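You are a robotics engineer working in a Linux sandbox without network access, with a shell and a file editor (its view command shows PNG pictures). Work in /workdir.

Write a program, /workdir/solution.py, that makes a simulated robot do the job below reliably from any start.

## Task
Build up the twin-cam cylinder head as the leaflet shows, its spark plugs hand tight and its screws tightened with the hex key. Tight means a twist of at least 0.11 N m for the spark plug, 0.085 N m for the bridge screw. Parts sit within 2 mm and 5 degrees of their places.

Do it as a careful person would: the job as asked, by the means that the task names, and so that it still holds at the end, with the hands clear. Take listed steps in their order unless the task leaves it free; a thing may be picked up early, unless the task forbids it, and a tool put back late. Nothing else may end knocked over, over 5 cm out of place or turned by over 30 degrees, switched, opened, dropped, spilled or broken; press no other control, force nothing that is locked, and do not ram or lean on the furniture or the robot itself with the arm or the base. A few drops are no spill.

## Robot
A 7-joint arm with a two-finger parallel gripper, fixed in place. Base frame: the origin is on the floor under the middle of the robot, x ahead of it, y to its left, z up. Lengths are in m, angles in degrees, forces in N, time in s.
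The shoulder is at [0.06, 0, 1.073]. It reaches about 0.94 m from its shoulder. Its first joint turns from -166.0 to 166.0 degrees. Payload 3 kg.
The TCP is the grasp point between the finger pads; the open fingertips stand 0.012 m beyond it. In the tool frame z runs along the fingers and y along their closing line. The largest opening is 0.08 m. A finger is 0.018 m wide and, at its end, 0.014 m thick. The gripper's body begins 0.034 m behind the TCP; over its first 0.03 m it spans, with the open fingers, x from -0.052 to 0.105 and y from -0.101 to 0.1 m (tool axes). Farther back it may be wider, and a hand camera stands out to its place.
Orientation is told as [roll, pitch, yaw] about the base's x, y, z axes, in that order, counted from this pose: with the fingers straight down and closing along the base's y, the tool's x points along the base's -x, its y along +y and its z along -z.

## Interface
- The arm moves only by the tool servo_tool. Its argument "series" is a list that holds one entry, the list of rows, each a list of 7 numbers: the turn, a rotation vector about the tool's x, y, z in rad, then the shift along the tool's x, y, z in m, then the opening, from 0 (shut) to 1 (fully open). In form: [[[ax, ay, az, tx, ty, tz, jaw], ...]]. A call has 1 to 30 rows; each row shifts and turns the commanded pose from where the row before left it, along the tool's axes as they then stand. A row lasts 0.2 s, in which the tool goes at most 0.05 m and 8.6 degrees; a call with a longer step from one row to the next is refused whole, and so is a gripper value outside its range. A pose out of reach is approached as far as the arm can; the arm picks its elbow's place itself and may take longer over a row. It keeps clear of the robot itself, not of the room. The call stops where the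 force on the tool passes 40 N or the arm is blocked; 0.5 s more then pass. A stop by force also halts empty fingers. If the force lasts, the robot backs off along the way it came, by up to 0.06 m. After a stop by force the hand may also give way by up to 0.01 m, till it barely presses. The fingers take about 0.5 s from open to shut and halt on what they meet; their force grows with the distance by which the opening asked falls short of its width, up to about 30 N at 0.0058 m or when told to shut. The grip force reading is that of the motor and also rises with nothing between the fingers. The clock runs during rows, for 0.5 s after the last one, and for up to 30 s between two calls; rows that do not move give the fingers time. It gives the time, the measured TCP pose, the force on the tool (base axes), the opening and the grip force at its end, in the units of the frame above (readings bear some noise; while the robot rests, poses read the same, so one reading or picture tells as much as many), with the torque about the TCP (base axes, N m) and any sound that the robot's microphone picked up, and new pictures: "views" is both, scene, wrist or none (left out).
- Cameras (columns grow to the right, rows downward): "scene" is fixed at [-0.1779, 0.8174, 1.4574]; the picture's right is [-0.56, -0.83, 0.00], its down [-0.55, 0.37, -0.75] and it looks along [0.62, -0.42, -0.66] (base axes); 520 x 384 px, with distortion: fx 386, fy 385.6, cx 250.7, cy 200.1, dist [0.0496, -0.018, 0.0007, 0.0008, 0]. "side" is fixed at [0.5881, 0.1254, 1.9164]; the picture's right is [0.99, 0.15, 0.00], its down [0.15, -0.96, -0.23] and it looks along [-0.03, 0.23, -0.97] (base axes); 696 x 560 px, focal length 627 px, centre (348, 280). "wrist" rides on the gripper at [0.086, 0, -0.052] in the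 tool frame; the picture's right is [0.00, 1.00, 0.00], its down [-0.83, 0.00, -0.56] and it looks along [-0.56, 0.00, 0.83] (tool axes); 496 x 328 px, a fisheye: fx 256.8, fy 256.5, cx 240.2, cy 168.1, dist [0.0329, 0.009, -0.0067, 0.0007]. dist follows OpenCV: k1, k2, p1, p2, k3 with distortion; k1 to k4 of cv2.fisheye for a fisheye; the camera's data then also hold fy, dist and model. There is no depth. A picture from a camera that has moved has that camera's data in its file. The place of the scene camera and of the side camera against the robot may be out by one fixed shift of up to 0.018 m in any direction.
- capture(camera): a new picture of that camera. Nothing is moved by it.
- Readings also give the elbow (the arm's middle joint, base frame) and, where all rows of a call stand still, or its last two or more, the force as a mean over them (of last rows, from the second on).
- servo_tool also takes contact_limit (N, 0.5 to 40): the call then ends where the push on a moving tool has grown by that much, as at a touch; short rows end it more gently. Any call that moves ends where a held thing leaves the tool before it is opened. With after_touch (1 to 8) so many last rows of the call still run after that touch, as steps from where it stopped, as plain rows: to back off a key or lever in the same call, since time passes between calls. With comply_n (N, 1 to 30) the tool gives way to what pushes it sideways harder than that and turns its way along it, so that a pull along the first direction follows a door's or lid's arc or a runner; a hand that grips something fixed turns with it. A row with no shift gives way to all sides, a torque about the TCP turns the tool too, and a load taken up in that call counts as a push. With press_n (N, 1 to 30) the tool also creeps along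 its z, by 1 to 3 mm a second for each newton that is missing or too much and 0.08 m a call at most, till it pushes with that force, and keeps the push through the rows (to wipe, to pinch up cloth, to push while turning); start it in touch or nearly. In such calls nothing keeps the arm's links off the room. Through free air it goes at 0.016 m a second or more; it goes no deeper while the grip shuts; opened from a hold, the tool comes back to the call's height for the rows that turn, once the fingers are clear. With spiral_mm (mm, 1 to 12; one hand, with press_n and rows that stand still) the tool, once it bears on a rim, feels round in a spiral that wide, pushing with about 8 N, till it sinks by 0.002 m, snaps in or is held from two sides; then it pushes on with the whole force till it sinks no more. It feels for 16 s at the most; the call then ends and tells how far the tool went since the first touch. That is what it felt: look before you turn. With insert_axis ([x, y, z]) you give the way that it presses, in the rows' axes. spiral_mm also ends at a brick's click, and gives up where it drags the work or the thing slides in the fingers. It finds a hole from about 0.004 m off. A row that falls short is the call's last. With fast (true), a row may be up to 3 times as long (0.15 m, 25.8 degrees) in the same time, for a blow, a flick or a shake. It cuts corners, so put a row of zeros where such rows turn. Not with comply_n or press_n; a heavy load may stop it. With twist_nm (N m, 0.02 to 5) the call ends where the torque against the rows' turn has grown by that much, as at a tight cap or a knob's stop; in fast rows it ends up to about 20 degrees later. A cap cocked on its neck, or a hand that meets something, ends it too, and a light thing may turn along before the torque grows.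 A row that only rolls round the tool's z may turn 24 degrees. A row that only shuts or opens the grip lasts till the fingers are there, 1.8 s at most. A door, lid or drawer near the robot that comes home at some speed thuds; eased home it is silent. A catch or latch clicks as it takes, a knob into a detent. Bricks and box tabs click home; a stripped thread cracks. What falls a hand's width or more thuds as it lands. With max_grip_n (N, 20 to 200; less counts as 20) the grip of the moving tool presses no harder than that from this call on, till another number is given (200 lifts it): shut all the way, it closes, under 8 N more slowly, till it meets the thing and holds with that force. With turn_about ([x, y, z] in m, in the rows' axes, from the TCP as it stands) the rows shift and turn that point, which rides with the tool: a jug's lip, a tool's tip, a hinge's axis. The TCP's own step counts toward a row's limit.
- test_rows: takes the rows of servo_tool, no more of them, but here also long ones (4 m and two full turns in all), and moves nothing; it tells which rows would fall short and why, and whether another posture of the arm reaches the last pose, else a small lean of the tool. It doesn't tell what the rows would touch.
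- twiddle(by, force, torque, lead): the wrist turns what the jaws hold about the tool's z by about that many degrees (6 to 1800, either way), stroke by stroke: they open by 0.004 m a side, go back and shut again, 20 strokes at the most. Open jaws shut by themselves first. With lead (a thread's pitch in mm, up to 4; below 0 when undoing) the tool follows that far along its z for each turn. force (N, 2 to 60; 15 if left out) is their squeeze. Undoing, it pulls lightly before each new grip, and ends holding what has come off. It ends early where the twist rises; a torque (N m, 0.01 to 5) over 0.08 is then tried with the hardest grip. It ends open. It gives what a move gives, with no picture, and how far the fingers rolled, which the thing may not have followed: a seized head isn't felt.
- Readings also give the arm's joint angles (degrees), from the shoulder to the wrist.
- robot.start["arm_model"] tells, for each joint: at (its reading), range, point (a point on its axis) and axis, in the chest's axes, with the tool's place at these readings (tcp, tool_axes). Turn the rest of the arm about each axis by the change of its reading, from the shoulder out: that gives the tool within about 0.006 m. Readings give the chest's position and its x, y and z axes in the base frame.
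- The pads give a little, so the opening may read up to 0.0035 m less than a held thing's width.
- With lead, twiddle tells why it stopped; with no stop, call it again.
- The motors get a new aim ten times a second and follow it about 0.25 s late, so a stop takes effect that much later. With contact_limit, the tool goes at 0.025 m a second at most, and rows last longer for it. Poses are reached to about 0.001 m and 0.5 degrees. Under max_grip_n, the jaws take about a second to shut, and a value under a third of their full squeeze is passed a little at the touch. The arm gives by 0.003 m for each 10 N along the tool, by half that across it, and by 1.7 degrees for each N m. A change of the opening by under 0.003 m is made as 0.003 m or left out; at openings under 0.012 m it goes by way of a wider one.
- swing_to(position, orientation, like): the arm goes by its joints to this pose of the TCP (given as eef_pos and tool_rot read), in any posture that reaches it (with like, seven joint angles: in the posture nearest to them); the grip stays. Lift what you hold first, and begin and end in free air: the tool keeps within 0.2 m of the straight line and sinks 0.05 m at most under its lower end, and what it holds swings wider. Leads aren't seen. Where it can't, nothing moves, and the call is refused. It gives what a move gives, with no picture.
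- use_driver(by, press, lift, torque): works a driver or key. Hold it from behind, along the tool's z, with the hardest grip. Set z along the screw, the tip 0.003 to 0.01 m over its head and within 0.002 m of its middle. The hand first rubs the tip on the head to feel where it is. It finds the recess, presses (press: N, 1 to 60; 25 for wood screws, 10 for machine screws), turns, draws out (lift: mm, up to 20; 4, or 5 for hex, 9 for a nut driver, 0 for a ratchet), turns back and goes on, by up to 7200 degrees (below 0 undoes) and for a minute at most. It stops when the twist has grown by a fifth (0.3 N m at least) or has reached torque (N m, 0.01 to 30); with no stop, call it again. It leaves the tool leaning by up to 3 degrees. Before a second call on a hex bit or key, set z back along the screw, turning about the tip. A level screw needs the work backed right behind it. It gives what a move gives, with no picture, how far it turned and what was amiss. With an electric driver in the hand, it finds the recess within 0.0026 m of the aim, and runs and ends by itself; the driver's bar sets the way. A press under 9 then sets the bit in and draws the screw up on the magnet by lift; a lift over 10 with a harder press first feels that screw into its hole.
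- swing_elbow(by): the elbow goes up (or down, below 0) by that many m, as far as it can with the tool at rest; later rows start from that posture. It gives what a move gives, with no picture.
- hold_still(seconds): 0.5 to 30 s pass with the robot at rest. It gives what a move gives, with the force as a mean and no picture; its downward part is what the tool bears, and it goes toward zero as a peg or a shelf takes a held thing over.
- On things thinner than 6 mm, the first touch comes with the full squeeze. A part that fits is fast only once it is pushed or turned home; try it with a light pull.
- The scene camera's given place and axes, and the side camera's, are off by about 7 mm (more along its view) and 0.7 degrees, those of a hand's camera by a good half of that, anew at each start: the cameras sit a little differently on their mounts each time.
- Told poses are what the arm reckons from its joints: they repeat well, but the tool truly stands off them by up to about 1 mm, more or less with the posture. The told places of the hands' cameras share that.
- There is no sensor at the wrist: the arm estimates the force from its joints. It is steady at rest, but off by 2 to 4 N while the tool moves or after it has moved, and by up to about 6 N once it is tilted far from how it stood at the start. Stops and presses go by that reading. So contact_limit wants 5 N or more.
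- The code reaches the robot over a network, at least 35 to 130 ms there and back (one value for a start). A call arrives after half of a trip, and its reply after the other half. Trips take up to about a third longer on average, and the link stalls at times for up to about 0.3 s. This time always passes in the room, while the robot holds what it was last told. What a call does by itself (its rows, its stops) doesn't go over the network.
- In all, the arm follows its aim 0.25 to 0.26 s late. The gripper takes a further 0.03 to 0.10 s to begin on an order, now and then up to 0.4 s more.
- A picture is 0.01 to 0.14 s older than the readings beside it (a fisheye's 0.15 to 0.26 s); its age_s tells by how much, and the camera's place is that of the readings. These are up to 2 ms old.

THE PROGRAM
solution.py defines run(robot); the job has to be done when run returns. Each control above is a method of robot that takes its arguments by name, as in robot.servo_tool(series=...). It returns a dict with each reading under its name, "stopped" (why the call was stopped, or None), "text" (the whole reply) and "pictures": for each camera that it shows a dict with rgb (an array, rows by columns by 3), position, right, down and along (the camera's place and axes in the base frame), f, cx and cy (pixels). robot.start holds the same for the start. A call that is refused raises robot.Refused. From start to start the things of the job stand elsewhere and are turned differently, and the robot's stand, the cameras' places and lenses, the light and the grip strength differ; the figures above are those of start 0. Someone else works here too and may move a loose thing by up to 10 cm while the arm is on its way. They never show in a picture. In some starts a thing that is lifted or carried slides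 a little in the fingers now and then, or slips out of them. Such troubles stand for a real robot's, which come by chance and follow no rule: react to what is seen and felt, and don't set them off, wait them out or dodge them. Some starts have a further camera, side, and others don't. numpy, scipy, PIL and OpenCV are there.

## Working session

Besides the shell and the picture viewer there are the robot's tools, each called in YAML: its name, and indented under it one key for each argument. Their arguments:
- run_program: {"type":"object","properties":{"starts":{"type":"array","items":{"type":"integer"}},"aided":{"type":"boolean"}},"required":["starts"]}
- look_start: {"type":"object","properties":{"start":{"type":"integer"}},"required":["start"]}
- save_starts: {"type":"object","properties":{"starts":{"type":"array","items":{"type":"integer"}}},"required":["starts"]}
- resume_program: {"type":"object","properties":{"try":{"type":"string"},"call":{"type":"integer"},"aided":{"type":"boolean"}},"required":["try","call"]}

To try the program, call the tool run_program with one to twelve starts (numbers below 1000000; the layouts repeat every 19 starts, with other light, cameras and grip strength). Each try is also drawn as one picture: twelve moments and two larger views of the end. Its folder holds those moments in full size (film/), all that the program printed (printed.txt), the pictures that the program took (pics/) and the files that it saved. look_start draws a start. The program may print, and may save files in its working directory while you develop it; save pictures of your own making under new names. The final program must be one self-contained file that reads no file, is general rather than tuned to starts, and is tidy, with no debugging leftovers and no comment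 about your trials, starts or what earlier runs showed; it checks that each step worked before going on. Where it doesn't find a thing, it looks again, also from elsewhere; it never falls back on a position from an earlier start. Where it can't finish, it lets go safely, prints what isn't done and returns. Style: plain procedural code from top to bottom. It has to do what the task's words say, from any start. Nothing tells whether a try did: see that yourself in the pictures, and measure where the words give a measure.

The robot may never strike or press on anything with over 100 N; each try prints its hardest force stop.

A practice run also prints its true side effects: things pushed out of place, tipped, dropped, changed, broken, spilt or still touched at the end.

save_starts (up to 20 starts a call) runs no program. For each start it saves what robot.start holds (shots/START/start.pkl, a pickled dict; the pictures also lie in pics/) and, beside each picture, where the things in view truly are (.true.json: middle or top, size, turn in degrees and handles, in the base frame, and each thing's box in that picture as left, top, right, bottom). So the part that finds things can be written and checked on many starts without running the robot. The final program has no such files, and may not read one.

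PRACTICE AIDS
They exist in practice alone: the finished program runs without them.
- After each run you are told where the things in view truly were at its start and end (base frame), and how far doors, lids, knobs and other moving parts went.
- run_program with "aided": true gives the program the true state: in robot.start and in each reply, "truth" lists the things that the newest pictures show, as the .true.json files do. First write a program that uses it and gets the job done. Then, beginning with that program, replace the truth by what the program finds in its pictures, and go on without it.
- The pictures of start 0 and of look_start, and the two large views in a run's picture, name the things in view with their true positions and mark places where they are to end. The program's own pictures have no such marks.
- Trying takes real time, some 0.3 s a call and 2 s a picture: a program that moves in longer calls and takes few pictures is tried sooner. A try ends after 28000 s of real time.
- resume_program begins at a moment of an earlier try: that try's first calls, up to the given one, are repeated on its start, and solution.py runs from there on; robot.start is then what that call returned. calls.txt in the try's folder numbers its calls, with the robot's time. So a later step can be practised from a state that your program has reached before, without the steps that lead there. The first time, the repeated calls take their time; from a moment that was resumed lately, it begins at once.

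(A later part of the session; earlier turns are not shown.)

```bash
cd /workdir; wc -l src/*; ls dev | head -100; ls runs | tail -20
```

```text
   155 src/10_geometry.py
   142 src/20_arm.py
   100 src/30_edges.py
   171 src/35_shapes.py
   135 src/40_head.py
    55 src/45_find_head.py
   263 src/50_survey.py
   253 src/60_plan.py
   127 src/65_move.py
   345 src/70_handle.py
   193 src/75_drag.py
   276 src/80_job.py
  2215 total
Z.pkl
base.py
data.py
debug.py
det
det.py
e1.py
e10.py
e11.py
e12.py
e13.py
e14.py
e15.py
e2.py
e3.py
e4.py
e5.py
e6.py
e7.py
e8.py
e9.py
ed.py
exp_key.py
fake.py
fing.py
lg
lib.py
m1.py
meas.py
mk.py
mo.py
mont.py
motion0.py
near.py
none.py
ortho.py
pl.py
pv.py
room0.pkl
room2.pkl
room4.pkl
room8.pkl
show.py
t1.py
t10.py
t11.py
t12.py
t13.py
t14.py
t15.py
t16.py
t17.py
t18.py
t19.py
t2.py
t20.py
t21.py
t22.py
t23.py
t24.py
t3.py
t30.py
t31.py
t32.py
t33.py
t34.py
t35.py
t36.py
t37.py
t4.py
t40.py
t41.py
t42.py
t43.py
t44.py
t45.py
t46.py
t47.py
t48.py
t49.py
t5.py
t50.py
t51.py
t52.py
t53.py
t54.py
t55.py
t56.py
t57.py
t58.py
t59.py
t6.py
t60.py
t61.py
t62.py
t63.py
t64.py
t65.py
t66.py
t67.py
028_start36
028_start37
029_start22
029_start24
029_start26
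029_start34
029_start36
029_start37
030_start39
030_start40
030_start42
030_start48
030_start49
030_start50
030_start51
030_start52
030_start57
030_start60
030_start62
030_start65
```

```bash
cd /workdir; cat src/80_job*
```

```text
# ---------------------------------------------------------------- the job

# In the leaflet's order: the kind, its seat in the head's frame, the height over the seat at which it is let go of,
# and how deep it has gone in by then.
PARTS = ([('plug', (x, 0, -0.012), 0.006, 0.006) for x in (-PLUG_X, PLUG_X)]
         + [('large tappet', (x, CAM_Y, -0.0146), 0.004, 0.0106) for x in BORE_X]
         + [('small tappet', (x, -CAM_Y, -0.0146), 0.004, 0.0106) for x in BORE_X]
         + [('inlet cam', (0, CAM_Y, WALL), 0, 0.011), ('exhaust cam', (0, -CAM_Y, WALL), 0, 0.011)]
         + [('bridge', (x, 0, WALL), 0, 0.0085) for x in (-WALL_X, WALL_X)]
         + [('screw', (x, y, 0.0207), 0.009, 0.0108) for x in (-WALL_X, WALL_X) for y in (-SCREW_Y, SCREW_Y)])
TEETH = {'inlet cam': -1.3, 'exhaust cam': 1.3}       # a camshaft's roll at which a gap of its sprocket is on top
DRIVEN = 0.0067         # how far the key's tip goes below the top of a loose screw as it drives that home


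def recover():
    """After a mishap: look for what has been dropped, or put down what is held so that it is taken anew."""
    arm['failed'].append(arm['aim'])
    thing = arm['load']
    if has_slipped():
        pose = arm['pose'] @ arm['held']
        thing['pose'], arm['load'] = shift(0, 0, room['bench'] - middle_of(thing['kind'], pose)[2]) @ pose, None
        set_jaws(arm['grip']['opening'])
        find_again(thing)
    elif thing and thing['kind'] != 'key':
        put_aside()


def persist(step, *arguments):
    for tries in range(6):
        try:
            if tries:
                recover()
            return step(*arguments)
        except Trouble as trouble:
            print('Trying again:', trouble)
    raise Lost('a step failed again and again')


def is_seated(thing, seat, views):
    """Whether a thing's pose, as these pictures gave it, is that of its seat. Of a screw only the head shows, and a camshaft may be rolled."""
    kind, points = thing['kind'], corners_of(thing['kind'])
    if kind == 'screw' or kind in CAMS:
        points = [0.028 * Z] if kind == 'screw' else [-0.1 * X, 0.1 * X]
    elif angle(seat[:3, 2], thing['pose'][:3, 2]) > 5.5:
        return False
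    return all(seeming_shift(view, points, upright(kind, seat), thing['pose']) < 0.002 for view in views)


def sits(thing, seat):
    """Whether a picture shows a thing in its seat."""
    thing['pose'], cam = upright(thing['kind'], seat), look()
    return refit([cam], thing, 0.001, 1) > 0.4 and is_seated(thing, seat, [cam])


def second_look(thing, seat):
    """The same from several sides. If the thing is not in its seat, this finds where it is."""
    cams, tries = pictures_of(middle_of(thing['kind'], seat), 0.2, 3), []
    for height in (0, 0.005, 0.01):
        thing['pose'] = upright(thing['kind'], shift(0, 0, height) @ seat)
        refit(cams, thing, 0.003, 5, (9, 6, 4))
        if thing['kind'] in CAMS:
            fit_roll(cams, thing, range(-60, 61, 15))
        tries.append((refit(cams, thing, 0.001, 2), thing['pose']))
    share, thing['pose'] = max(tries, key=lambda item: item[0])
    if share < 0.4 and not thing['fitted']:
        find_again(thing)
    return share >= 0.4 and is_seated(thing, seat, cams)


def press_home(thing, seat):
    """Press a thing down with the shut fingertips; tells whether it then stands at its seat's height."""
    thing['pose'] = seat
    costs, tools = grip_costs(thing['kind'], seat, (PRESS,), surroundings(thing))
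    tool = arm['aim'] = tools[costs.argmin()]
    travel(shift(0, 0, 0.04) @ tool)
    set_jaws(0)
    move(shift(0, 0, 0.02) @ tool)
    high = lower(shift(0, 0, -0.003) @ tool, 8) - 0.003
    if high > 0.0015:
        push_down(22)
        high = arm['pose'][2, 3] - tool[2, 3]
    rise(0.04)
    return abs(high) < 0.0015


def tighten_plug(plug, seat):
    """Screw a plug in with the fingers; tells whether it has come tight at its seat's height."""
    top = posture(apply(seat, 0.064 * Z), 45)
    travel(shift(0, 0, 0.04) @ top)
    set_jaws(0.04)
    lower(top)
    for _ in range(6):
        stopped = call('twiddle', by=1800, force=15, torque=0.2, lead=1.25)['stopped']
        if stopped:
            break
    set_jaws(0.04)
    rise(0.05)
    return bool(stopped) and (sits(plug, seat) or second_look(plug, seat))


def place(kind, pose, depth):
    tool = fetch(kind, pose)
    thing = arm['load']
    insert(tool, depth)
    return thing


def gauge_roll(thing, seat):
    """How far a camshaft in its bearings is rolled. Its lobes have told that roughly, and the twenty teeth of its sprocket tell it finely."""
    roll = heading((inverse(seat) @ thing['pose'])[1:3, 1])
    cam = pictures_of(apply(seat, -0.112 * X), 0.14, 1, seat[:3, :3] @ (1, 0, -0.6))[0]
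    rims = circle(0.0243, 120) + grid(0.0015, 0.0015, 0.0003).reshape(-1, 1, 3)[..., :2]
    pixels = project(cam, apply(seat, np.insert(rims, 0, -0.112, axis=2)))
    light = hues(sample(cam['rgb'], pixels))[2]
    ripple = np.clip(light - gaussian_filter1d(light, 3, mode='wrap'), -0.15, 0.15) * sample(cam['clear'], pixels)
    wave = max(ripple @ np.exp(2j * np.pi * np.arange(120) / 6), key=abs)
    if abs(wave) > 3:
        roll += wrap(np.angle(wave, deg=True) + 20 * (TEETH[thing['kind']] - roll)) / 20
    thing['pose'] = seat @ turn(X, roll)
    return roll


def roll_back(thing, seat):
    """Turn a camshaft that lies in its bearings till its lobes stand as they should."""
    plan, pose = best_pick([thing], grip_costs(thing['kind'], seat, (FIT,), surroundings(thing))[0]), thing['pose']
    if np.isfinite(plan['cost']) and approach(thing, plan['tool'], GRIPS[thing['kind']][plan['number']]['opening']):
        grasp(thing, plan['number'])
        send(rows_along([shift(0, 0, 0.001) @ seat @ inverse(pose) @ arm['pose']]) + still())
        let_go()


def confirm(thing, seat):
    """Whether a part that has just been put in sits as it should."""
    if thing['kind'] not in CAMS:
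        return (sits if thing['kind'] in RODS else press_home)(thing, seat) or second_look(thing, seat)
    for _ in range(4):
        if not second_look(thing, seat):
            break
        if abs(gauge_roll(thing, seat)) < 3:
            return True
        roll_back(thing, seat)
    return False


def install(kind, seat, drop, depth):
    """Fit a part of this kind, anew if it does not come to sit as it should."""
    for _ in range(4):
        thing = persist(place, kind, shift(0, 0, drop) @ seat, depth)
        if persist(confirm, thing, shift(0, 0, drop if kind == 'plug' else 0) @ seat):
            break
    else:
        raise Lost('the %s does not come to sit in its place' % kind)
    if kind == 'plug':
        thing['tight'] = any(persist(tighten_plug, thing, seat) for _ in range(2))
    forget(thing)
    things.append(dict(thing, pose=seat, fitted=True))
    arm.update(failed=[], blocked=[])


def hold_key(screw):
    """Get the key into the hand so that it sits straight there."""
    for _ in range(3):
        fetch('key', room['head'] @ shift(0, -SCREW_Y, 0.18))
        gauge_key(posture(apply(screw['pose'], 0.168 * Z), 90))
        off, askew = apart(arm['held'], inverse(arm['grip']['pose']))
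        if off < 0.007 and askew < 3.5:
            return
        put_aside()
    raise Trouble('the key does not sit straight in the fingers')


def tighten_screw(screw, spin):
    """Drive a screw home with the key; tells whether it has come tight, with the tip where it belongs."""
    hold_key(screw)
    top, tip = apply(screw['pose'], 0.0306 * Z), apply(arm['held'], TIP)
    tools = [posture(top + 0.0065 * Z, spin, lean) @ shift(-tip) for lean in np.arange(0, 5, 0.25)]
    stretches = np.linalg.norm(chain(solve_joints(tools)[0])[2][:, 5] - SHOULDER, axis=1)
    tool = arm['aim'] = tools[np.argmin(np.maximum(stretches, STRETCH))]       # it leans only as much as the reach calls for
    travel(shift(0, 0, 0.01) @ tool)
    settle(tool)
    for _ in range(8):
        stopped = call('use_driver', by=3600, press=10, lift=5, torque=0.25)['stopped']
        if stopped or has_slipped():
            break
        if angle(arm['pose'][:3, 2], tool[:3, 2]) > 1.5:
            pivot = apply(arm['pose'], tip)
            send(rows_along([shift(pivot) @ swing(arm['pose'][:3, 2], tool[:3, 2]) @ shift(-pivot) @ arm['pose']]))
    end = arm['pose']       # on its way out the key is rocked about its shaft, so that it does not stick
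    send(rows_along([end @ turn(Z, -0.5 - 2 * (n % 2)) @ shift(0, 0, -0.0012 * n) for n in range(1, 16)]))
    check_grip()
    miss = apply(end, tip) - (top - DRIVEN * Z)
    return 'twist' in (stopped or '') and np.linalg.norm(miss[:2]) < 0.0045 and -0.005 < miss[2] < 0.003


def key_is_home():
    return any(key is not arm['load'] and np.linalg.norm(key['pose'][:3, 3] - apply(stand['pose'], HOSTS['stand'][0][0])) < 0.008
               and abs(key['pose'][:3, 0] @ turn(Z, room['key yaw'])[:3, 0]) > 0.9
               for key in of_kind('key') for stand in of_kind('stand'))


def return_key():
    if not key_is_home():
        stand = loose('stand')[0]['pose']
        stow(fetch('key', shift(apply(stand, HOSTS['stand'][0][0])) @ turn(Z, room['key yaw']), (FIT, CARRY)))


def prepare():
    persist(find_head)
    persist(take_stock, FIRST_ROWS)
    if missing():
        persist(take_stock, SECOND_ROWS)
    room['key yaw'] = heading(loose('key')[0]['pose'][:3, 0])
    room['spread'] = apply(inverse(room['head']), [middle_of(thing['kind'], thing['pose']) for thing in things])[:, :2]


def fitted(kind):
    return [thing for thing in of_kind(kind) if thing['fitted']]


def build():
    for kind, spot, drop, depth in PARTS:
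        seat = room['head'] @ shift(spot)
        if not any(apart(thing['pose'], seat)[0] < 0.005 for thing in fitted(kind)):
            install(kind, seat, drop, depth)
    for spin in 2 * (135, 60, 170, 100, 25):        # where the key misses a recess, it comes back turned another way
        for screw in fitted('screw'):
            screw['tight'] = screw.get('tight') or persist(tighten_screw, screw, spin)


def check_camshafts():
    """The later work may have rolled a camshaft in its bearings."""
    for kind, spot, _, _ in PARTS:
        if kind in CAMS and not all(persist(confirm, thing, room['head'] @ shift(spot)) for thing in fitted(kind)):
            print('Not done: the %s is not known to lie as it should' % kind)


def wind_up():
    """Put down whatever is still in the hand, and take the hand clear."""
    if arm['load'] and not has_slipped():
        put_aside()
    if 'head' in room:
        travel(posture(apply(room['head'], (0, -0.1, 0.25)), 0))


def report():
    for kind in dict.fromkeys(part[0] for part in PARTS):
        short = STOCK[kind][0] - len(fitted(kind))
        slack = sum(not thing.get('tight') for thing in fitted(kind)) if kind in RODS else 0
        if short or slack:
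            print('Not done: %s, %d not fitted and %d not known to be tight' % (kind, short, slack))
    if 'key yaw' not in room or not key_is_home():
        print('Not done: the key is not known to be back in its stand')


def attempt(step, *arguments):
    """Whether a step could be carried through."""
    try:
        step(*arguments)
        return True
    except (Lost, Trouble) as reason:
        print('Stopped:', reason)
        return False


def run(robot):
    start_up(robot)
    if attempt(prepare):
        attempt(build)
        attempt(persist, return_key)
        attempt(check_camshafts)
    if not attempt(persist, wind_up) and arm['load']:
        attempt(lower, shift(0, 0, room['bench'] - arm['pose'][2, 3]) @ arm['pose'])
        attempt(let_go)
    report()
```

```bash
cd /workdir; cat src/70_handle*
```

```text
# ---------------------------------------------------------------- taking and putting

# Things that hold the key or a camshaft: where that then stands in their frames, and how deep it has gone in.
HOSTS = {'stand': ([(0, 0, 0.112)], 0.030), 'block': ([(-0.095, 0, 0.111), (-0.035, 0, 0.111)], 0.011),
         'rack': ([(0, -0.04, 0.036), (0, 0.04, 0.036)], 0.011)}
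EMPTY = 0.001       # fingers that shut further than this hold nothing


def hosts(kind):
    return of_kind('rack') if kind in CAMS else of_kind('block') + of_kind('stand') if kind == 'key' else []


def has_slipped():
    return arm['load'] is not None and arm['opening'] < max(arm['width'] - 0.003, EMPTY)


def check_grip():
    if has_slipped():
        raise Trouble('the %s has slipped out of the fingers' % arm['load']['kind'])


def way_out(tool, way=Z):
    """The way along which open fingers come and go; a rolled hand keeps square to their closing line."""
    roll = tool[2, 1]
    return way if abs(roll) < 0.08 else (Z - roll * tool[:3, 1]) / (1 - roll ** 2)


def stand_off(tools, way):
    """The poses from which open fingers come in along a way to these poses of the tool."""
    terrain, points = relief(0.004), np.vstack([fingers(0.08), PALM])
    lifts = np.full(len(tools), 0.045)
    for _ in range(20):
        poses = np.array([shift(lift * way_out(tool, way)) @ tool for lift, tool in zip(lifts, tools)])
        lifts += 0.005 * (headroom(terrain, poses, points) < 0.008)
    return poses


def approach(thing, tool, opening, way=Z):
    """Look at a thing from above, and bring the fingers down to it. Gives False if it is not just where it was thought to be."""
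    kind, before, above = thing['kind'], thing['pose'], stand_off([tool], way)[0] @ inverse(tool)
    arm['aim'], way = tool, way_out(tool, way)
    travel(above @ tool)
    cam = look()
    if refit([cam], thing, reaches=(10, 6, 4, 2)) < 0.45:
        arm['failed'].append(tool)
        thing['pose'] = before
        find_again(thing)
        return False
    off, askew = apart(before, thing['pose'])
    if off > 0.002 or askew > 4:
        return False
    tool = thing['pose'] @ inverse(before) @ tool
    make_room(tool)
    set_jaws(opening)
    move(shift(-0.006 * way) @ above @ tool)
    if lower(tool) > 0.003:
        arm['blocked'].append(tool)
        move(above @ tool, step=0.015)
        look_round(tool[:3, 3])
        raise Trouble('the fingers met something on the way to the %s' % kind)
    return True


def grasp(thing, number):
    """Shut the fingers on a thing. They centre it and set it square, but do not shift it along the pads."""
    grip = GRIPS[thing['kind']][number]
    nominal = inverse(grip['pose'])
    seen = min(inverse(arm['pose']) @ likenesses(thing['kind'], thing['pose']), key=lambda pose: np.abs(pose - nominal).sum())
    error = seen @ grip['pose']
    set_jaws(0)
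    if arm['opening'] < EMPTY or not (grip['use'] > FIT or abs(arm['opening'] + 0.0008 - grip['width']) < 0.002):
        set_jaws(grip['opening'])
        rise(0.04, way_out(arm['pose']))
        find_again(thing)
        raise Trouble('the fingers did not get hold of the %s' % thing['kind'])
    held = shift(error[0, 3], 0, error[2, 3]) @ turn(Y, np.degrees(error[0, 2])) @ nominal
    arm.update(load=thing, grip=grip, number=number, held=held, width=arm['opening'])


def seeming_shift(cam, points, a, b):
    """How far apart, in m across the line of sight, these points of a thing are in two poses."""
    sights = [apply(pose, points) - cam['pose'][:3, 3] for pose in (a, b)]
    return (np.radians(angle(*sights)) * np.linalg.norm(sights[0], axis=1)).mean()


def gauge(cam):
    """See how the load sits in the fingers, in which it may have slid or turned. Tells how far it has moved there."""
    cam, thing = mount_camera(dict(cam)), arm['load']
    pose = cam['tool'] @ arm['held']
    outline = outline_among(thing, pose)
    marks = outline(apply(inverse(pose), cam['pose'][:3, 3]))
    slides = np.mgrid[-3:10.1:0.8, -9:9.1:1.5, -10:10.1:1].reshape(3, -1).T
    poses = np.array([shift(0, 0, -down / 1000) @ cam['tool'] @ shift(along / 1000, 0, 0) @ turn(Y, tilt) @ arm['held']
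                      for down, along, tilt in slides])
    strength = edge_strength(cam, marks, poses)
    crosswise, far = abs(marks[:, 3:6] @ arm['held'][1, :3]) > 0.7, apply(arm['held'], marks[:, :3])[:, 2] > 0.06
    scores = sum(strength[:, group].mean(1) for group in (crosswise & far, crosswise & ~far, ~crosswise) if group.any())
    best = poses[np.argmax(scores / (scores.max() + 1e-6) - np.abs(slides) @ [0.006, 0.01, 0.008])]
    seen, share = fit_pose([cam], outline, best, (0.001, 0.0003, 0.001, 0.5, 1, 0.5), (4, 2.5, 2), cam['tool'])
    moved = seeming_shift(cam, corners_of(thing['kind']), pose, seen)
    if share > 0.4 and (moved > 0.003 or thing['kind'] == 'key'):
        arm['held'] = inverse(cam['tool']) @ seen
        return moved
    return 0.0


def gauge_key(tool):
    """See how the key sits in the fingers, near a pose of the tool, at a place where the bare bench lies behind its tip."""
    poses = np.array([shift(offset) @ tool for offset in sorted(grid(0.24, 0.24, 0.02).reshape(-1, 3), key=np.linalg.norm)])
    tip, terrain = apply(arm['held'], TIP), relief(0.02)
    sight = tip - room['mount'][:3, 3]
    behind = tip + np.linspace(0, (room['bench'] - apply(tool, tip)[2]) / (tool[2, :3] @ sight), 30)[:, None] * sight
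    good = (headroom(terrain, poses, behind) > -0.001) & (headroom(terrain, poses, hand_points()) > 0.005)
    good &= inward(poses[:, :3, 3] + tool[:3, :3] @ behind[-1]) > 0
    good[good] = solve_joints(poses[good])[1]
    travel(poses[good.argmax()])
    gauge(look())


def let_go():
    """Open the fingers a little, and draw them off."""
    thing = arm['load']
    thing['pose'] = upright(thing['kind'], arm['pose'] @ arm['held'])
    arm['load'] = None
    set_jaws(max(arm['grip']['opening'], arm['opening'] + 2 * PLAY))
    rise(0.04, way_out(arm['pose']))


def aimed(tool):
    """A tool pose that was planned for the grip as it should be, set right for the grip as it is."""
    return tool @ inverse(arm['grip']['pose']) @ inverse(arm['held'])


def set_down(tool):
    """Put the load down on the bench, and see how it has come to lie."""
    thing, arm['aim'] = arm['load'], tool
    travel(shift(0, 0, 0.03) @ tool)
    make_room(tool)
    lower(shift(0, 0, 0.0005) @ tool)
    let_go()
    find_again(thing)


def insert(tool, depth, host=None):
    """Lower the load into a hole or a bearing, which guides it over the last stretch of this depth, and let go of it there."""
    kind, arm['aim'] = arm['load']['kind'], tool
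    hover = shift(0, 0, depth + (0.045 if kind in CAMS else 0.028))
    if kind == 'key':
        gauge_key(hover @ tool)
    travel(hover @ aimed(tool))
    cam = look()
    if host:
        before = host['pose']
        if refit([cam], host) < 0.4:
            find_again(host)
            raise Trouble('the %s is not where it was' % host['kind'])
        tool = host['pose'] @ inverse(before) @ tool
    if kind in RODS + ('bridge',) and gauge(cam):
        raise Trouble('the %s has slid in the fingers' % kind)
    goal = aimed(tool)
    make_room(goal)
    settle(shift(0, 0, depth + 0.006) @ goal)
    if lower(goal) > 0.002:
        push_down(10, **{} if kind in CAMS else dict(spiral_mm=4))
    check_grip()
    if arm['pose'][2, 3] > goal[2, 3] + depth - 0.003:
        rise(depth + 0.02)
        raise Trouble('the %s does not go into its place' % kind)
    let_go()


def stow(tool):
    """Put the key into its stand or the block, or a camshaft into the rack, whichever the tool's pose is meant for."""
    thing = arm['load']
    kind, place = thing['kind'], (tool @ inverse(arm['grip']['pose']))[:2, 3]
    host = min(hosts(kind), key=lambda host: np.linalg.norm(host['pose'][:2, 3] - place) / size_of(host['kind']))
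    insert(tool, HOSTS[host['kind']][1], host)
    if locate(pictures_of(middle_of(kind, thing['pose']), 0.22, 3), thing) < 0.45:
        find_again(thing)
        raise Trouble('the %s has not stayed in the %s' % (kind, host['kind']))


# ---------------------------------------------------------------- choosing grips and stopovers

SPOTS = grid(0.65, 0.35, 0.005) - DECK * Z      # places on the bench, in the head's frame


def inward(points):
    """How far points lie inside the part of the bench over which things were found spread."""
    spots = apply(inverse(room['head']), points)[..., :2]
    return np.minimum(spots - room['spread'].min(0), room['spread'].max(0) - spots).min(-1)


def gaps(thing, height):
    """For each spot, how far it is to any other thing that is higher than this."""
    level, to_map = relief(0, thing)
    cells = tuple((apply(to_map @ room['head'], SPOTS)[..., :2] * 1000).astype(int).transpose(2, 0, 1))
    return cv2.distanceTransform(np.uint8(level <= height), cv2.DIST_L2, 3)[cells] / 1000


def worth(thing):
    """How well each spot suits a thing that is to be taken from there: clear of others, and in easy reach."""
    places, half = apply(room['head'], SPOTS), size_of(thing['kind']) / 2
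    return (np.minimum(gaps(thing, 0.001) / (half + 0.05), 1) + np.minimum(gaps(thing, 0.06) / (half + 0.15), 1)
            + np.minimum(inward(places) / (half + 0.04), 1) - ((radius(places) - 0.6) / 0.3) ** 2)


def safe_rests(thing):
    """The ways in which a thing may be left on the bench. A camshaft would roll away."""
    kind, fallen = thing['kind'], thing['pose'][2, 2] < 0.5
    rests = STOCK[kind][1]
    if kind in CAMS or kind == 'key':
        return rests[1:] if kind == 'key' and fallen else []
    if kind == 'bridge' and fallen:
        return [*SIDES[:3], ON_END]
    return rests if kind in TAPPETS else rests[:1]


def stopovers(thing):
    """Poses in which a thing can be left on the way, to be taken anew."""
    kind, rests, poses = thing['kind'], safe_rests(thing), []
    if hosts(kind):
        turns = ([turn(Z, yaw) @ turn(X, roll) for yaw in (0, 180) for roll in range(0, 360, 18)] if kind in CAMS
                 else [turn(Z, yaw) for yaw in range(0, 180, 15)])
        held = np.array([host['pose'] @ shift(spot) @ way for host in hosts(kind) for spot in HOSTS[host['kind']][0] for way in turns])
        poses += list(held[headroom(relief(0, thing), held, surface_of(kind)) > (-0.004 if kind in CAMS else -0.04)])
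    if rests:
        value, terrain, points = worth(thing), relief(0.012, thing), apply(rests[0], surface_of(kind)) * [1, 1, 0]
        for _ in range(2 if kind in TAPPETS else 4):
            spot = SPOTS[np.unravel_index(value.argmax(), value.shape)]
            value[np.linalg.norm(SPOTS - spot, axis=2) < 0.12] = -np.inf
            for yaw in range(0, 360, 90 if kind in TAPPETS else 30):
                place = room['head'] @ shift(spot) @ turn(Z, yaw)
                if inward(apply(place, points)).min() > 0 and headroom(terrain, place[None], points)[0] > -0.001:
                    poses += [place @ rest for rest in rests]
    return poses


def by_stopovers(thing, to_go):
    """For each grip, the cost of reaching the goal by way of stopovers, and the tool's pose at the first of them."""
    kind, maps, tables = thing['kind'], surroundings(thing), []
    for pose in stopovers(thing):
        costs, tools = grip_costs(kind, pose, (FIT, CARRY), maps)
        tables.append((costs, costs, tools))
        for tilt in (-22, 22) if kind in TAPPETS else ():       # let go of aslant, a tappet settles by itself
            aslant = shift(0, 0, 0.0047) @ pose @ shift(0, 0, 0.012) @ turn(Y, tilt) @ shift(0, 0, -0.012)
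            tables.append((costs + 4, *grip_costs(kind, aslant, (CARRY,), maps)))
    if not tables:
        raise Trouble('there is no room to put the %s down' % kind)
    takes, puts, tools = (np.array(part) for part in zip(*tables))
    onward = to_go
    for _ in range(5):
        total = puts + 5 + (takes + onward).min(1, keepdims=True)
        onward = np.minimum(to_go, total.min(0))
    return total.min(0), tools[total.argmin(0), np.arange(len(to_go))]


def stop_over(tool):
    kind = arm['load']['kind']
    if kind in CAMS or kind == 'key' and (tool @ inverse(arm['grip']['pose']))[2, 2] > 0.5:
        stow(tool)
    else:
        set_down(tool)


def put_aside(to_go=None):
    """Leave the load at a stopover, which suits what is to follow if that is known."""
    thing = arm['load']
    costs, tools = by_stopovers(thing, np.zeros(len(GRIPS[thing['kind']])) if to_go is None else to_go)
    if np.isinf(costs[arm['number']]):
        raise Trouble('there is no room to put the %s down' % thing['kind'])
    stop_over(tools[arm['number']])


def outward(thing):
    """The slope on which the hand leans away from the nearest side of the head."""
    x, y, _ = apply(inverse(room['head']), middle_of(thing['kind'], thing['pose']))
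    return (0.8 * np.sign(x), 0) if abs(x) - 0.02 > abs(y) else (0, 0.8 * np.sign(y))


def best_pick(candidates, to_go):
    """The cheapest way to take one of these things, given what each grip costs from there on."""
    best = dict(cost=np.inf)
    for aslant in (False, True):
        for thing in candidates:
            slope = outward(thing) if aslant else (0, 0)
            way = room['head'][:3, :3] @ (*slope, 1)
            costs, tools = grip_costs(thing['kind'], thing['pose'], (FIT, CARRY), surroundings(thing, slope), np.isfinite(to_go))
            some = np.flatnonzero(np.isfinite(costs))
            if aslant and len(some):
                costs[some[~solve_joints(stand_off(tools[some], way))[1]]] = np.inf
            n = np.argmin(costs + to_go)
            if costs[n] + to_go[n] < best['cost']:
                best = dict(cost=costs[n] + to_go[n], thing=thing, number=n, tool=tools[n], way=way)
        if np.isfinite(best['cost']):
            break
    return best


def pick_up(plan):
    thing = plan['thing']
    if not approach(thing, plan['tool'], GRIPS[thing['kind']][plan['number']]['opening'], plan['way']):
        return False
    grasp(thing, plan['number'])
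    rise(0.045 if thing['kind'] == 'key' else 0.025, plan['way'])
    check_grip()
    return True


def on_head(thing):
    x, y, z = apply(inverse(room['head']), middle_of(thing['kind'], thing['pose']))
    return abs(x) < 0.13 and abs(y) < 0.1 and z > -0.01


def fetch(kind, goal, uses=(FIT,), wanted=True):
    """Get a loose thing into a grip that suits a goal, by way of better places if need be. Gives the tool's pose at the goal."""
    for _ in range(20):
        if arm['load'] and arm['load']['kind'] != kind:
            put_aside()
        strays = [thing for thing in loose(kind) if on_head(thing)][:1]
        to_go, ends = grip_costs(kind, goal, uses, surroundings(strays[0] if strays else None), wanted)
        if np.isinf(to_go.min()):
            raise Trouble('the hand does not get to the place of the %s' % kind)
        if arm['load']:
            if np.isfinite(to_go[arm['number']]):
                return ends[arm['number']]
            put_aside(to_go)
            continue
        candidates = strays or loose(kind)
        plan = best_pick([thing for thing in candidates if kind in CAMS or not strays and (kind not in RODS or lies_flat(thing))], to_go)
        if plan['cost'] >= to_go.min() + 7:
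            via, stops = by_stopovers(candidates[0], to_go)
            detour = best_pick(candidates, via)
            if detour['cost'] < plan['cost']:
                if pick_up(detour):
                    stop_over(stops[detour['number']])
                continue
            if np.isinf(plan['cost']):
                dislodge(candidates, np.minimum(via, to_go) - to_go.min())
                continue
        if pick_up(plan):
            return ends[plan['number']]
    raise Trouble('no %s could be taken' % kind)
```

```bash
cd /workdir; cat src/50_survey* src/65_move*
```

```text
# ---------------------------------------------------------------- finding things on the bench

def lying(height, pitch):
    return shift(0, 0, height) @ turn(Y, pitch)


# A bridge may fall on any of its four sides; it is turned over by way of standing on end.
SIDES = np.array([lying(0.009, roll) @ shift(0, 0, -0.009) for roll in range(0, 360, 90)])
ON_END = shift(0, 0, 0.072) @ turn(X, 90) @ shift(0, 0, -0.009)

# For each kind, in the order of the search: how many there are, and the ways in which it rests on the bench.
STOCK = {
    'leaflet': (1, [shift(0, 0, 0)]),
    'key': (1, [shift(0, 0, 0.112), shift(0, 0, 0.0082) @ turn(X, 87)]),
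    'inlet cam': (1, [shift(0, 0, 0.036), lying(0.018, 4)]),
    'exhaust cam': (1, [shift(0, 0, 0.036), lying(0.018, 4)]),
    'block': (1, [shift(0, 0, 0)]),
    'rack': (1, [shift(0, 0, 0)]),
    'bridge': (2, list(SIDES[:2])),
    'plug': (2, [lying(0.010, 90) @ shift(0, 0, -0.038)]),
    'large tappet': (4, [shift(0, 0, 0), lying(0.015, 90) @ shift(0, 0, -0.012)]),
    'small tappet': (4, [shift(0, 0, 0), lying(0.013, 90) @ shift(0, 0, -0.012), lying(0.024, 180)]),
    'screw': (4, [lying(0.0043, 84) @ shift(0, 0, -0.0155), lying(0.0306, 180)]),
    'stand': (1, [shift(0, 0, 0)]),
}
CAMS = 'inlet cam', 'exhaust cam'
TAPPETS = 'large tappet', 'small tappet'
RODS = 'plug', 'screw'
ROUND = TAPPETS + RODS


def hues(rgb):
    """Redness, blueness and brightness, on a log scale."""
    level = np.log(rgb + 2)
    return level[..., 0] - level[..., 1], level[..., 2] - level[..., 1], level.mean(-1)


def learn_wood(cams):
    spots = apply(room['head'], grid(0.5, 0.15, 0.005) - [0, 0.04, DECK])
    red, blue, _ = hues(np.vstack([sample(cam['rgb'], project(cam, spots))[sample(cam['clear'], project(cam, spots)) > 0.99] for cam in cams]))
    yellowish = (blue < -0.2) & (red > 0.05) & (red < 0.5)
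    room['wood'] = np.percentile(red[yellowish], 40), np.median(blue[yellowish])


def sort_colours(cam):
    """One layer for each colour, told against the bench's wood; all are zero where the picture does not count."""
    red, blue, light = hues(cv2.GaussianBlur(cam['rgb'], (0, 0), 0.6))
    red, blue = red - room['wood'][0], blue - room['wood'][1]
    wooden = np.hypot(red, blue) < 0.06
    light = light - (np.clip(np.median(light[wooden]), 4.3, 5.0) if wooden.sum() > 2000 else 4.7)
    grey, lit, dark = blue - red > 0.28, light > -1.3, light < -1.05
    label = np.select([red > 0.5, lit & (blue > 0.65), lit & (red < -0.38) & (blue < 0.28), dark & (blue - red < -0.2),
                       dark | (grey & (light < -0.55)), grey, blue > 0.15, red > 0.07],
                      [RED, BLUE, GREEN, SHADE, BLACK, STEEL, FLOOR, BROWN], WOOD)
    cam['colours'] = np.eye(len(COLOURS), dtype=np.float32)[label] * cam['clear'][..., None]


def blank_out(cams, thing, spared=(BROWN, GREEN)):
    """Take a thing that is known out of the pictures' colour layers. Bases, on which others may lie, are spared."""
    for cam in cams:
        cam['colours'][covered(cam, thing['kind'], thing['pose'], 1, spared)] = 0


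def colour_map(cams, spots):
    """The share of each colour at a grid of points, from the pictures that look most squarely down on them."""
    votes = np.zeros(spots.shape[:2] + (len(COLOURS),), np.float32)
    for cam in cams:
        square = np.clip(-unit(spots - cam['pose'][:3, 3])[..., 2], 0, 1)
        rows, columns = np.flatnonzero((square > 0.55).any(1)), np.flatnonzero((square > 0.55).any(0))
        if len(rows):
            part = np.s_[rows[0]:rows[-1] + 1, columns[0]:columns[-1] + 1]
            votes[part] += sample(cam['colours'], project(cam, spots[part])) * square[part][..., None] ** 12
    return votes / (votes.sum(2, keepdims=True) + 0.002)


def top_view(kind, rest, step):
    """A resting thing from above, as weights for its colours and for the rim around it, and its mean height."""
    corners = apply(rest, corners_of(kind))
    half = step * np.ceil((np.linalg.norm(corners[:, :2], axis=1).max() + 0.007) / step)
    above = grid(half, half, step) + Z
    far, colour = cast(SHAPES[kind], apply(inverse(rest), above), -rest[2, :3])
    inside = np.isfinite(far)
    if kind == 'leaflet':
        inside &= above[..., 1] < 0.03
    colour[(colour == WHITE) | (colour == MIRROR)] = STEEL
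    gap = step * cv2.distanceTransform(np.uint8(~inside), cv2.DIST_L2, 3)
    layers = {c: inside & (colour == c) for c in np.unique(colour[inside])}
    layers['rim'] = (gap > 0.0025) & (gap < 0.007) & ~np.isfinite(far)
    total = sum(layer.sum() ** 0.5 for layer in layers.values())
    return {c: np.float32(layer / layer.sum() ** 0.5 / total) for c, layer in layers.items()}, np.mean(1 - far[inside])


def likely_poses(cams, kind, zone):
    """Where the pictures look like a thing of this kind, as scores and poses, the best first."""
    found, step = [], 0.0015 if size_of(kind) < 0.1 else 0.003
    for rest in STOCK[kind][1]:
        layers, height = top_view(kind, rest, step)
        spots = apply(zone['pose'], grid(*zone['half'], step) + height * Z)
        shares = colour_map(cams, spots)
        unknown = 1 - shares.sum(2)
        shares[..., BLACK] += shares[..., SHADE] * (kind != 'screw')        # a strip of shaded wood has a screw's size
        maps = {c: shares[..., c] for c in layers if c != 'rim'}
        maps['rim'] = shares[..., WOOD] + shares[..., GREEN] + (0 if BROWN in maps else shares[..., BROWN] + 0.5 * shares[..., FLOOR])
        size = len(layers['rim'])
        best, best_yaw = np.zeros(unknown.shape), np.zeros(unknown.shape)
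        yaws = range(-20, 21, 2) if kind == 'leaflet' else range(0, 360, 10 if size_of(kind) < 0.1 else 4)
        for yaw in [0] if kind in ROUND and abs(rest[2, 2]) > 0.9 else yaws:
            turned = cv2.getRotationMatrix2D((size // 2, size // 2), -yaw, 1)
            score = sum(cv2.filter2D(maps[c] + 0.5 * unknown, -1, cv2.warpAffine(layer, turned, (size, size)))
                        for c, layer in layers.items())
            best_yaw[score > best] = yaw
            best = np.maximum(best, score)
        for _ in range(STOCK[kind][0] + 3):
            row, column = np.unravel_index(best.argmax(), best.shape)
            found.append((best[row, column], shift(spots[row, column] - height * Z) @ frame(zone['pose'][:3, :3]) @ turn(Z, best_yaw[row, column]) @ rest))
            cv2.circle(best, (int(column), int(row)), 8, 0, -1)
    return sorted(found, key=lambda item: -item[0])


def best_views(cams, kind, pose, n=4):
    """The pictures that show a thing best, without what other things hide."""
    points = apply(pose, corners_of(kind)[::3])[None]
    views = [dict(cam, clear=cam['colours'].sum(2)) for cam in cams]
    worth = [sample(view['clear'], project(view, points)).mean() / np.linalg.norm(view['pose'][:3, 3] - pose[:3, 3]) ** 2 for view in views]
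    return [views[i] for i in np.argsort(worth)[::-1][:n] if worth[i] > 0.35 * max(worth)]


def upright(kind, pose):
    """A round thing's pose, turned about its own axis so that its y axis is level."""
    if kind not in ROUND:
        return pose
    down = -pose[2, :3] if abs(pose[2, 2]) < 0.9 else pose[0, :3]
    return pose @ turn(Z, heading(down))


def refit(views, thing, rise=0.0002, tilt=0.1, reaches=(6, 4, 2.5, 2)):
    """Set a thing's pose by its outline in pictures, and tell how well that fits. Its height and tilt may be out by so much."""
    kind, pose = thing['kind'], thing['pose']
    pose, share = fit_pose(views, outline_among(thing, pose), pose, (0.005, 0.005, rise, tilt, tilt, 5), reaches,
                           shift(middle_of(kind, pose)))
    thing['pose'] = upright(kind, pose)
    return share


def fit_roll(views, thing, rolls):
    """Turn a camshaft about its axis so that its lobes stand as the pictures show them."""
    tries = []
    for roll in rolls:
        pose = thing['pose'] @ turn(X, roll)
        outline = outline_among(thing, pose)

        def lobes(eye):
            marks = outline(eye)
            return marks[(abs(marks[:, 0]) < 0.07) & (np.hypot(marks[:, 1], marks[:, 2]) > 0.0115)]

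        tries.append(fit_pose(views, lobes, pose, (1e-4, 1e-4, 1e-4, 8, 0.01, 0.01), (3, 2), pose))
    thing['pose'] = max(tries, key=lambda item: item[1])[0]


def lies_flat(thing):
    """Whether there is bare bench under all of a thing."""
    return headroom(relief(0.001, thing), thing['pose'][None], surface_of(thing['kind'])) > apply(
        thing['pose'], surface_of(thing['kind']))[:, 2].min() - room['bench'] - 0.001


def gap_under(thing):
    """How far a thing's lowest points are over what lies beneath them; below zero if they are sunk into it."""
    points = apply(thing['pose'], corners_of(thing['kind']))
    above = points[points[:, 2] < points[:, 2].min() + 0.001] + 0.012 * Z
    falls = [cast(SHAPES[other['kind']], apply(inverse(other['pose']), above), -other['pose'][2, :3])[0].min()
             for other in things if other is not thing and other is not arm['load']]
    return min(above[:, 2].min() - room['bench'], *falls) - 0.012


def locate(views, thing):
    """A thing's exact pose from several pictures, and how well its outline fits. What lies on the bare bench has a known height."""
    kind, first = thing['kind'], thing['pose']
    if kind not in GRIPS:
        return refit(views, thing)
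    if kind == 'bridge' and abs(first[2, 1]) < 0.5:
        first = thing['pose'] = max(first @ SIDES, key=lambda pose: refit(views, dict(thing, pose=pose), reaches=(9, 6, 4, 2)))
    refit(views, thing, 0.003, 4, (9, 6, 4, 2.5))
    if kind in CAMS:
        fit_roll(views, thing, range(0, 360, 20))
    if kind in CAMS or kind == 'key' and first[2, 2] > 0.9:
        return refit(views, thing, 0.001, 3)
    if not lies_flat(thing):
        if kind == 'screw' and first[2, 2] < -0.9:      # dark upright edges look too much like a screw on its head
            return 0.0
        thing['pose'] = shift(0, 0, -gap_under(thing)) @ thing['pose']
        return refit(views, thing, 0.0005, 3)
    start, end = (middle_of(kind, pose) * [1, 1, 0] for pose in (first, thing['pose']))
    thing['pose'] = shift(end) @ turn(Z, heading((thing['pose'] @ inverse(first))[:3, 0])) @ shift(-start) @ first
    return refit(views, thing)


def of_kind(kind):
    return [thing for thing in things if thing['kind'] == kind]


def missing():
    return [kind for kind in STOCK if len(of_kind(kind)) < STOCK[kind][0]]


def add_thing(cams, thing):
    things.append(thing)
    blank_out(cams, thing)


def forget(thing):
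    things[:] = [other for other in things if other is not thing]


def search(cams, zone, guesses=()):
    """Look through pictures for all that is missing. Guesses are things that may still be where they were."""
    for cam in cams:
        sort_colours(cam)
    for thing in things:
        if thing is not arm['load']:
            blank_out(cams, thing)
    for kind in missing():
        if kind == 'stand':
            for base in of_kind('block') + of_kind('rack'):
                blank_out(cams, base, ())
        poses = [pose for score, pose in likely_poses(cams, kind, zone) if score > (0.55 if kind in CAMS else 0.62)]
        poses += [thing['pose'] for thing in guesses if thing['kind'] == kind]
        for needed in (0.7, 0.45):      # the plainest matches are taken first
            for pose in poses:
                apart_by = [np.linalg.norm(middle_of(kind, pose) - middle_of(kind, other['pose'])) for other in of_kind(kind)]
                if kind in missing() and min(apart_by, default=1) > 0.01:
                    thing, views = dict(kind=kind, pose=pose, fitted=False), best_views(cams, kind, pose)
                    if len(views) > (kind in GRIPS) and (locate(views, thing) > needed or kind == 'leaflet'):
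                        add_thing(cams, thing)


def overhead(target, height):
    """An easy tool pose whose camera looks down on a point, as squarely as it can."""
    ways = np.array([(spin, lean) for spin in (0, 180) for lean in (-34, -20, 0, 20, 34, 50)])
    views = [viewpoint(target, height, *way) for way in ways]
    joints, reached = solve_joints(views)
    slant = np.array([angle((view @ room['mount'])[:3, 2], -Z) for view in views])
    return views[np.argmin(slant / 15 + 6 * strain(joints) + abs(ways[:, 0] - spin_of(arm['pose'])) / 300 + 100 * ~reached)]


def survey(rows):
    """Pictures from above of the bench, along rows of (y, height, x's) in the head's frame."""
    cams = []
    for y, height, xs in rows:
        for x in xs:
            spot = apply(room['head'], (x, y, -DECK))
            if radius(spot) < 0.98:
                spot -= unit((spot - SHOULDER) * [1, 1, 0]) * max(0, radius(spot) - 0.85)
                view = overhead(spot, height)
                spare = min(view[2, 3] - room['bench'] - 0.16, headroom(relief(0.02), view[None], hand_points())[0] - 0.03)
                travel(shift(0, 0, max(0, -spare)) @ view, 0.17)
                cams.append(look())
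    return cams


FIRST_ROWS = [(-0.17, 0.27, np.linspace(-0.51, 0.51, 7)), (-0.02, 0.35, (0.42, 0.25, -0.25, -0.42)), (0.12, 0.27, np.linspace(-0.51, 0.51, 7))]
SECOND_ROWS = [(-0.24, 0.22, np.linspace(-0.56, 0.56, 8)), (-0.06, 0.22, np.linspace(-0.56, 0.56, 8)), (0.17, 0.22, np.linspace(-0.56, 0.56, 8))]


# ---------------------------------------------------------------- getting about

def hand_points():
    """Points on the hand and on what it holds, in the tool's frame."""
    load = [apply(arm['held'], surface_of(arm['load']['kind']))] if arm['load'] else []
    return np.vstack([fingers(arm['opening']), PALM] + load)


def raised(poses, joints, levels):
    """These poses, which the arm reaches with these joint angles, at higher levels; drawn in where they would be out of reach."""
    steps = np.maximum(0, levels - poses[:, 2, 3])[:, None] * Z
    wrists = chain(joints)[2][:, 5] - SHOULDER + steps
    steps[:, :2] = -1.1 * unit(wrists[:, :2]) * np.maximum(0, np.linalg.norm(wrists, axis=1) - STRETCH)[:, None]
    return np.array([shift(step) @ pose for step, pose in zip(steps, poses)])


def route(goal, height):
    """Poses that lead to a goal along the arm's own easy way, at this height over the bench or more, and clear of all that is known."""
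    joints = np.linspace(solve_joints([arm['pose']], [arm['joints']])[0][0], solve_joints([goal])[0][0], 150)
    fine = chain(joints)[0]
    fine[0], fine[-1] = arm['pose'], goal
    level = np.maximum(fine[:, 2, 3], room['bench'] + height)
    if things:
        ground, to_map = relief(0.02)
        terrain = np.maximum(ground, 0.015), to_map
        clear = np.minimum(headroom(terrain, fine, hand_points()), arm_headroom(terrain, joints) - 0.025)
        level = maximum_filter1d(np.maximum(level, fine[:, 2, 3] + 0.02 - clear), 15)
    fine = raised(fine, joints, np.minimum(np.maximum.accumulate(level), np.maximum.accumulate(level[::-1])[::-1]))
    poses = [fine[0]]
    for pose in fine:
        off, askew = apart(poses[-1], pose)
        if off > 0.03 or askew > 6.3:
            poses.append(pose)
    return poses + [fine[-1]]


def travel(goal, height=0.0):
    """Go over everything on the bench, and down to a pose. Where the arm's posture is in the way, it swings round high up."""
    try:
        move(*route(goal, height), goal)
    except Trouble:
        check_grip()
        high = raised(np.array([arm['pose'], goal]), np.array([arm['joints'], *solve_joints([goal])[0]]), room['bench'] + 0.34)
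        send(rows_along(high[:1]))
        angles = Rotation.from_matrix((high[1] @ DOWN)[:3, :3]).as_euler('xyz', degrees=True)
        call('swing_to', position=high[1][:3, 3].tolist(), orientation=angles.tolist(), like=solve_joints(high[1:])[0][0].tolist())
        move(high[1], goal)
    check_grip()


def make_room(goal):
    """Raise the elbow if the arm, the way it stands, would come too near something at a goal just below."""
    for needed in (0.02, 0.004):
        if arm_headroom(relief(0.008), solve_joints([goal], [arm['joints']])[0])[0] > needed:
            return
        call('swing_elbow', by=0.2)
    raise Trouble('there is no room for the arm')


def pictures_of(place, distance, n, facing=-Z):
    """Pictures of a place from n sides that differ as much as can be, looking about this way and past what the hand holds."""
    views = np.array([viewpoint(place, distance + extra, spin, lean) @ shift(0, 0.07 if arm['load'] else 0, 0)
                      for extra in (0, 0.07) for spin in (-90, 0, 90, 180) for lean in (-20, 0, 20, 35, 50)])
    sights, maps = (views @ room['mount'])[:, :3, 2], surroundings(None)
    costs = tool_costs(views, np.full(len(views), 0.08), maps) + np.repeat([0, 3], len(views) // 2)
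    costs += angle(sights, facing) / (20 if n > 1 else 5) + np.array([abs(spin_of(view) - spin_of(arm['pose'])) for view in views]) / 200
    costs[headroom(maps[13], views, hand_points()) < 0.015] = np.inf
    cams, spread = [], np.full(len(views), 45.0)
    for _ in range(n):
        best = np.argmin(costs - spread / 6)
        if np.isinf(costs[best]):
            raise Trouble('there is no room to look')
        travel(views[best], 0.1)
        cams.append(look())
        spread = np.minimum(spread, angle(sights, sights[best]))
    return cams


def take_stock(rows):
    search(survey(rows), dict(pose=room['head'] @ shift(0, -0.02, -DECK), half=(0.66, 0.32)))


def is_gone(cams, thing):
    """Whether pictures that ought to show a thing's outline do not."""
    outline, pose, seen, shown = outline_among(thing, thing['pose']), thing['pose'], 0, 0
    for cam in cams:
        marks = outline(apply(inverse(pose), cam['pose'][:3, 3]))
        if len(marks):
            seen += edge_strength(cam, marks, pose[None]).sum()
            shown += sample(cam['clear'], project(cam, apply(pose, marks[None, :, :3]))).sum()
    return shown > 30 and seen < 0.2 * shown


def look_round(place, doubted=None):
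    """Look afresh at the bench round a place: forget what has gone from there, and search for all that is missing."""
    below = np.array([*place[:2], room['bench']])
    cams = pictures_of(below, 0.24 + np.clip(place[2] - room['bench'] - 0.02, 0, 0.06), 3)
    gone = [thing for thing in things if thing is doubted or (
        not thing['fitted'] and thing is not arm['load'] and thing['kind'] != 'leaflet'
        and np.linalg.norm((thing['pose'][:3, 3] - below)[:2]) < 0.18 and is_gone(cams, thing))]
    for thing in gone:
        forget(thing)
    tall = [thing for thing in gone if middle_of(thing['kind'], thing['pose'])[2] > room['bench'] + 0.05]
    search(cams, dict(pose=shift(below), half=(0.24, 0.24)), tall)
    for thing in gone:
        if thing['kind'] in missing():
            x, y, _ = apply(inverse(room['head']), middle_of(thing['kind'], thing['pose']))
            cams = survey([(np.clip(y + aside, -0.25, 0.15), 0.28, x + aside * np.array([-1, 1])) for aside in (-0.09, 0.09)])
            search(cams, dict(pose=room['head'] @ shift(x, y, -DECK), half=(0.3, 0.3)))


def find_again(thing):
    """A thing may not be where it was thought to be: look for it near there."""
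    look_round(middle_of(thing['kind'], thing['pose']), thing)


def loose(kind):
    """The things of a kind that are not fitted. If none is known, the whole bench is searched."""
    for rows in (FIRST_ROWS, SECOND_ROWS, None):
        found = [thing for thing in of_kind(kind) if not thing['fitted']]
        if found:
            return found
        if rows is None:
            raise Lost('no %s is to be found' % kind)
        take_stock(rows)
```

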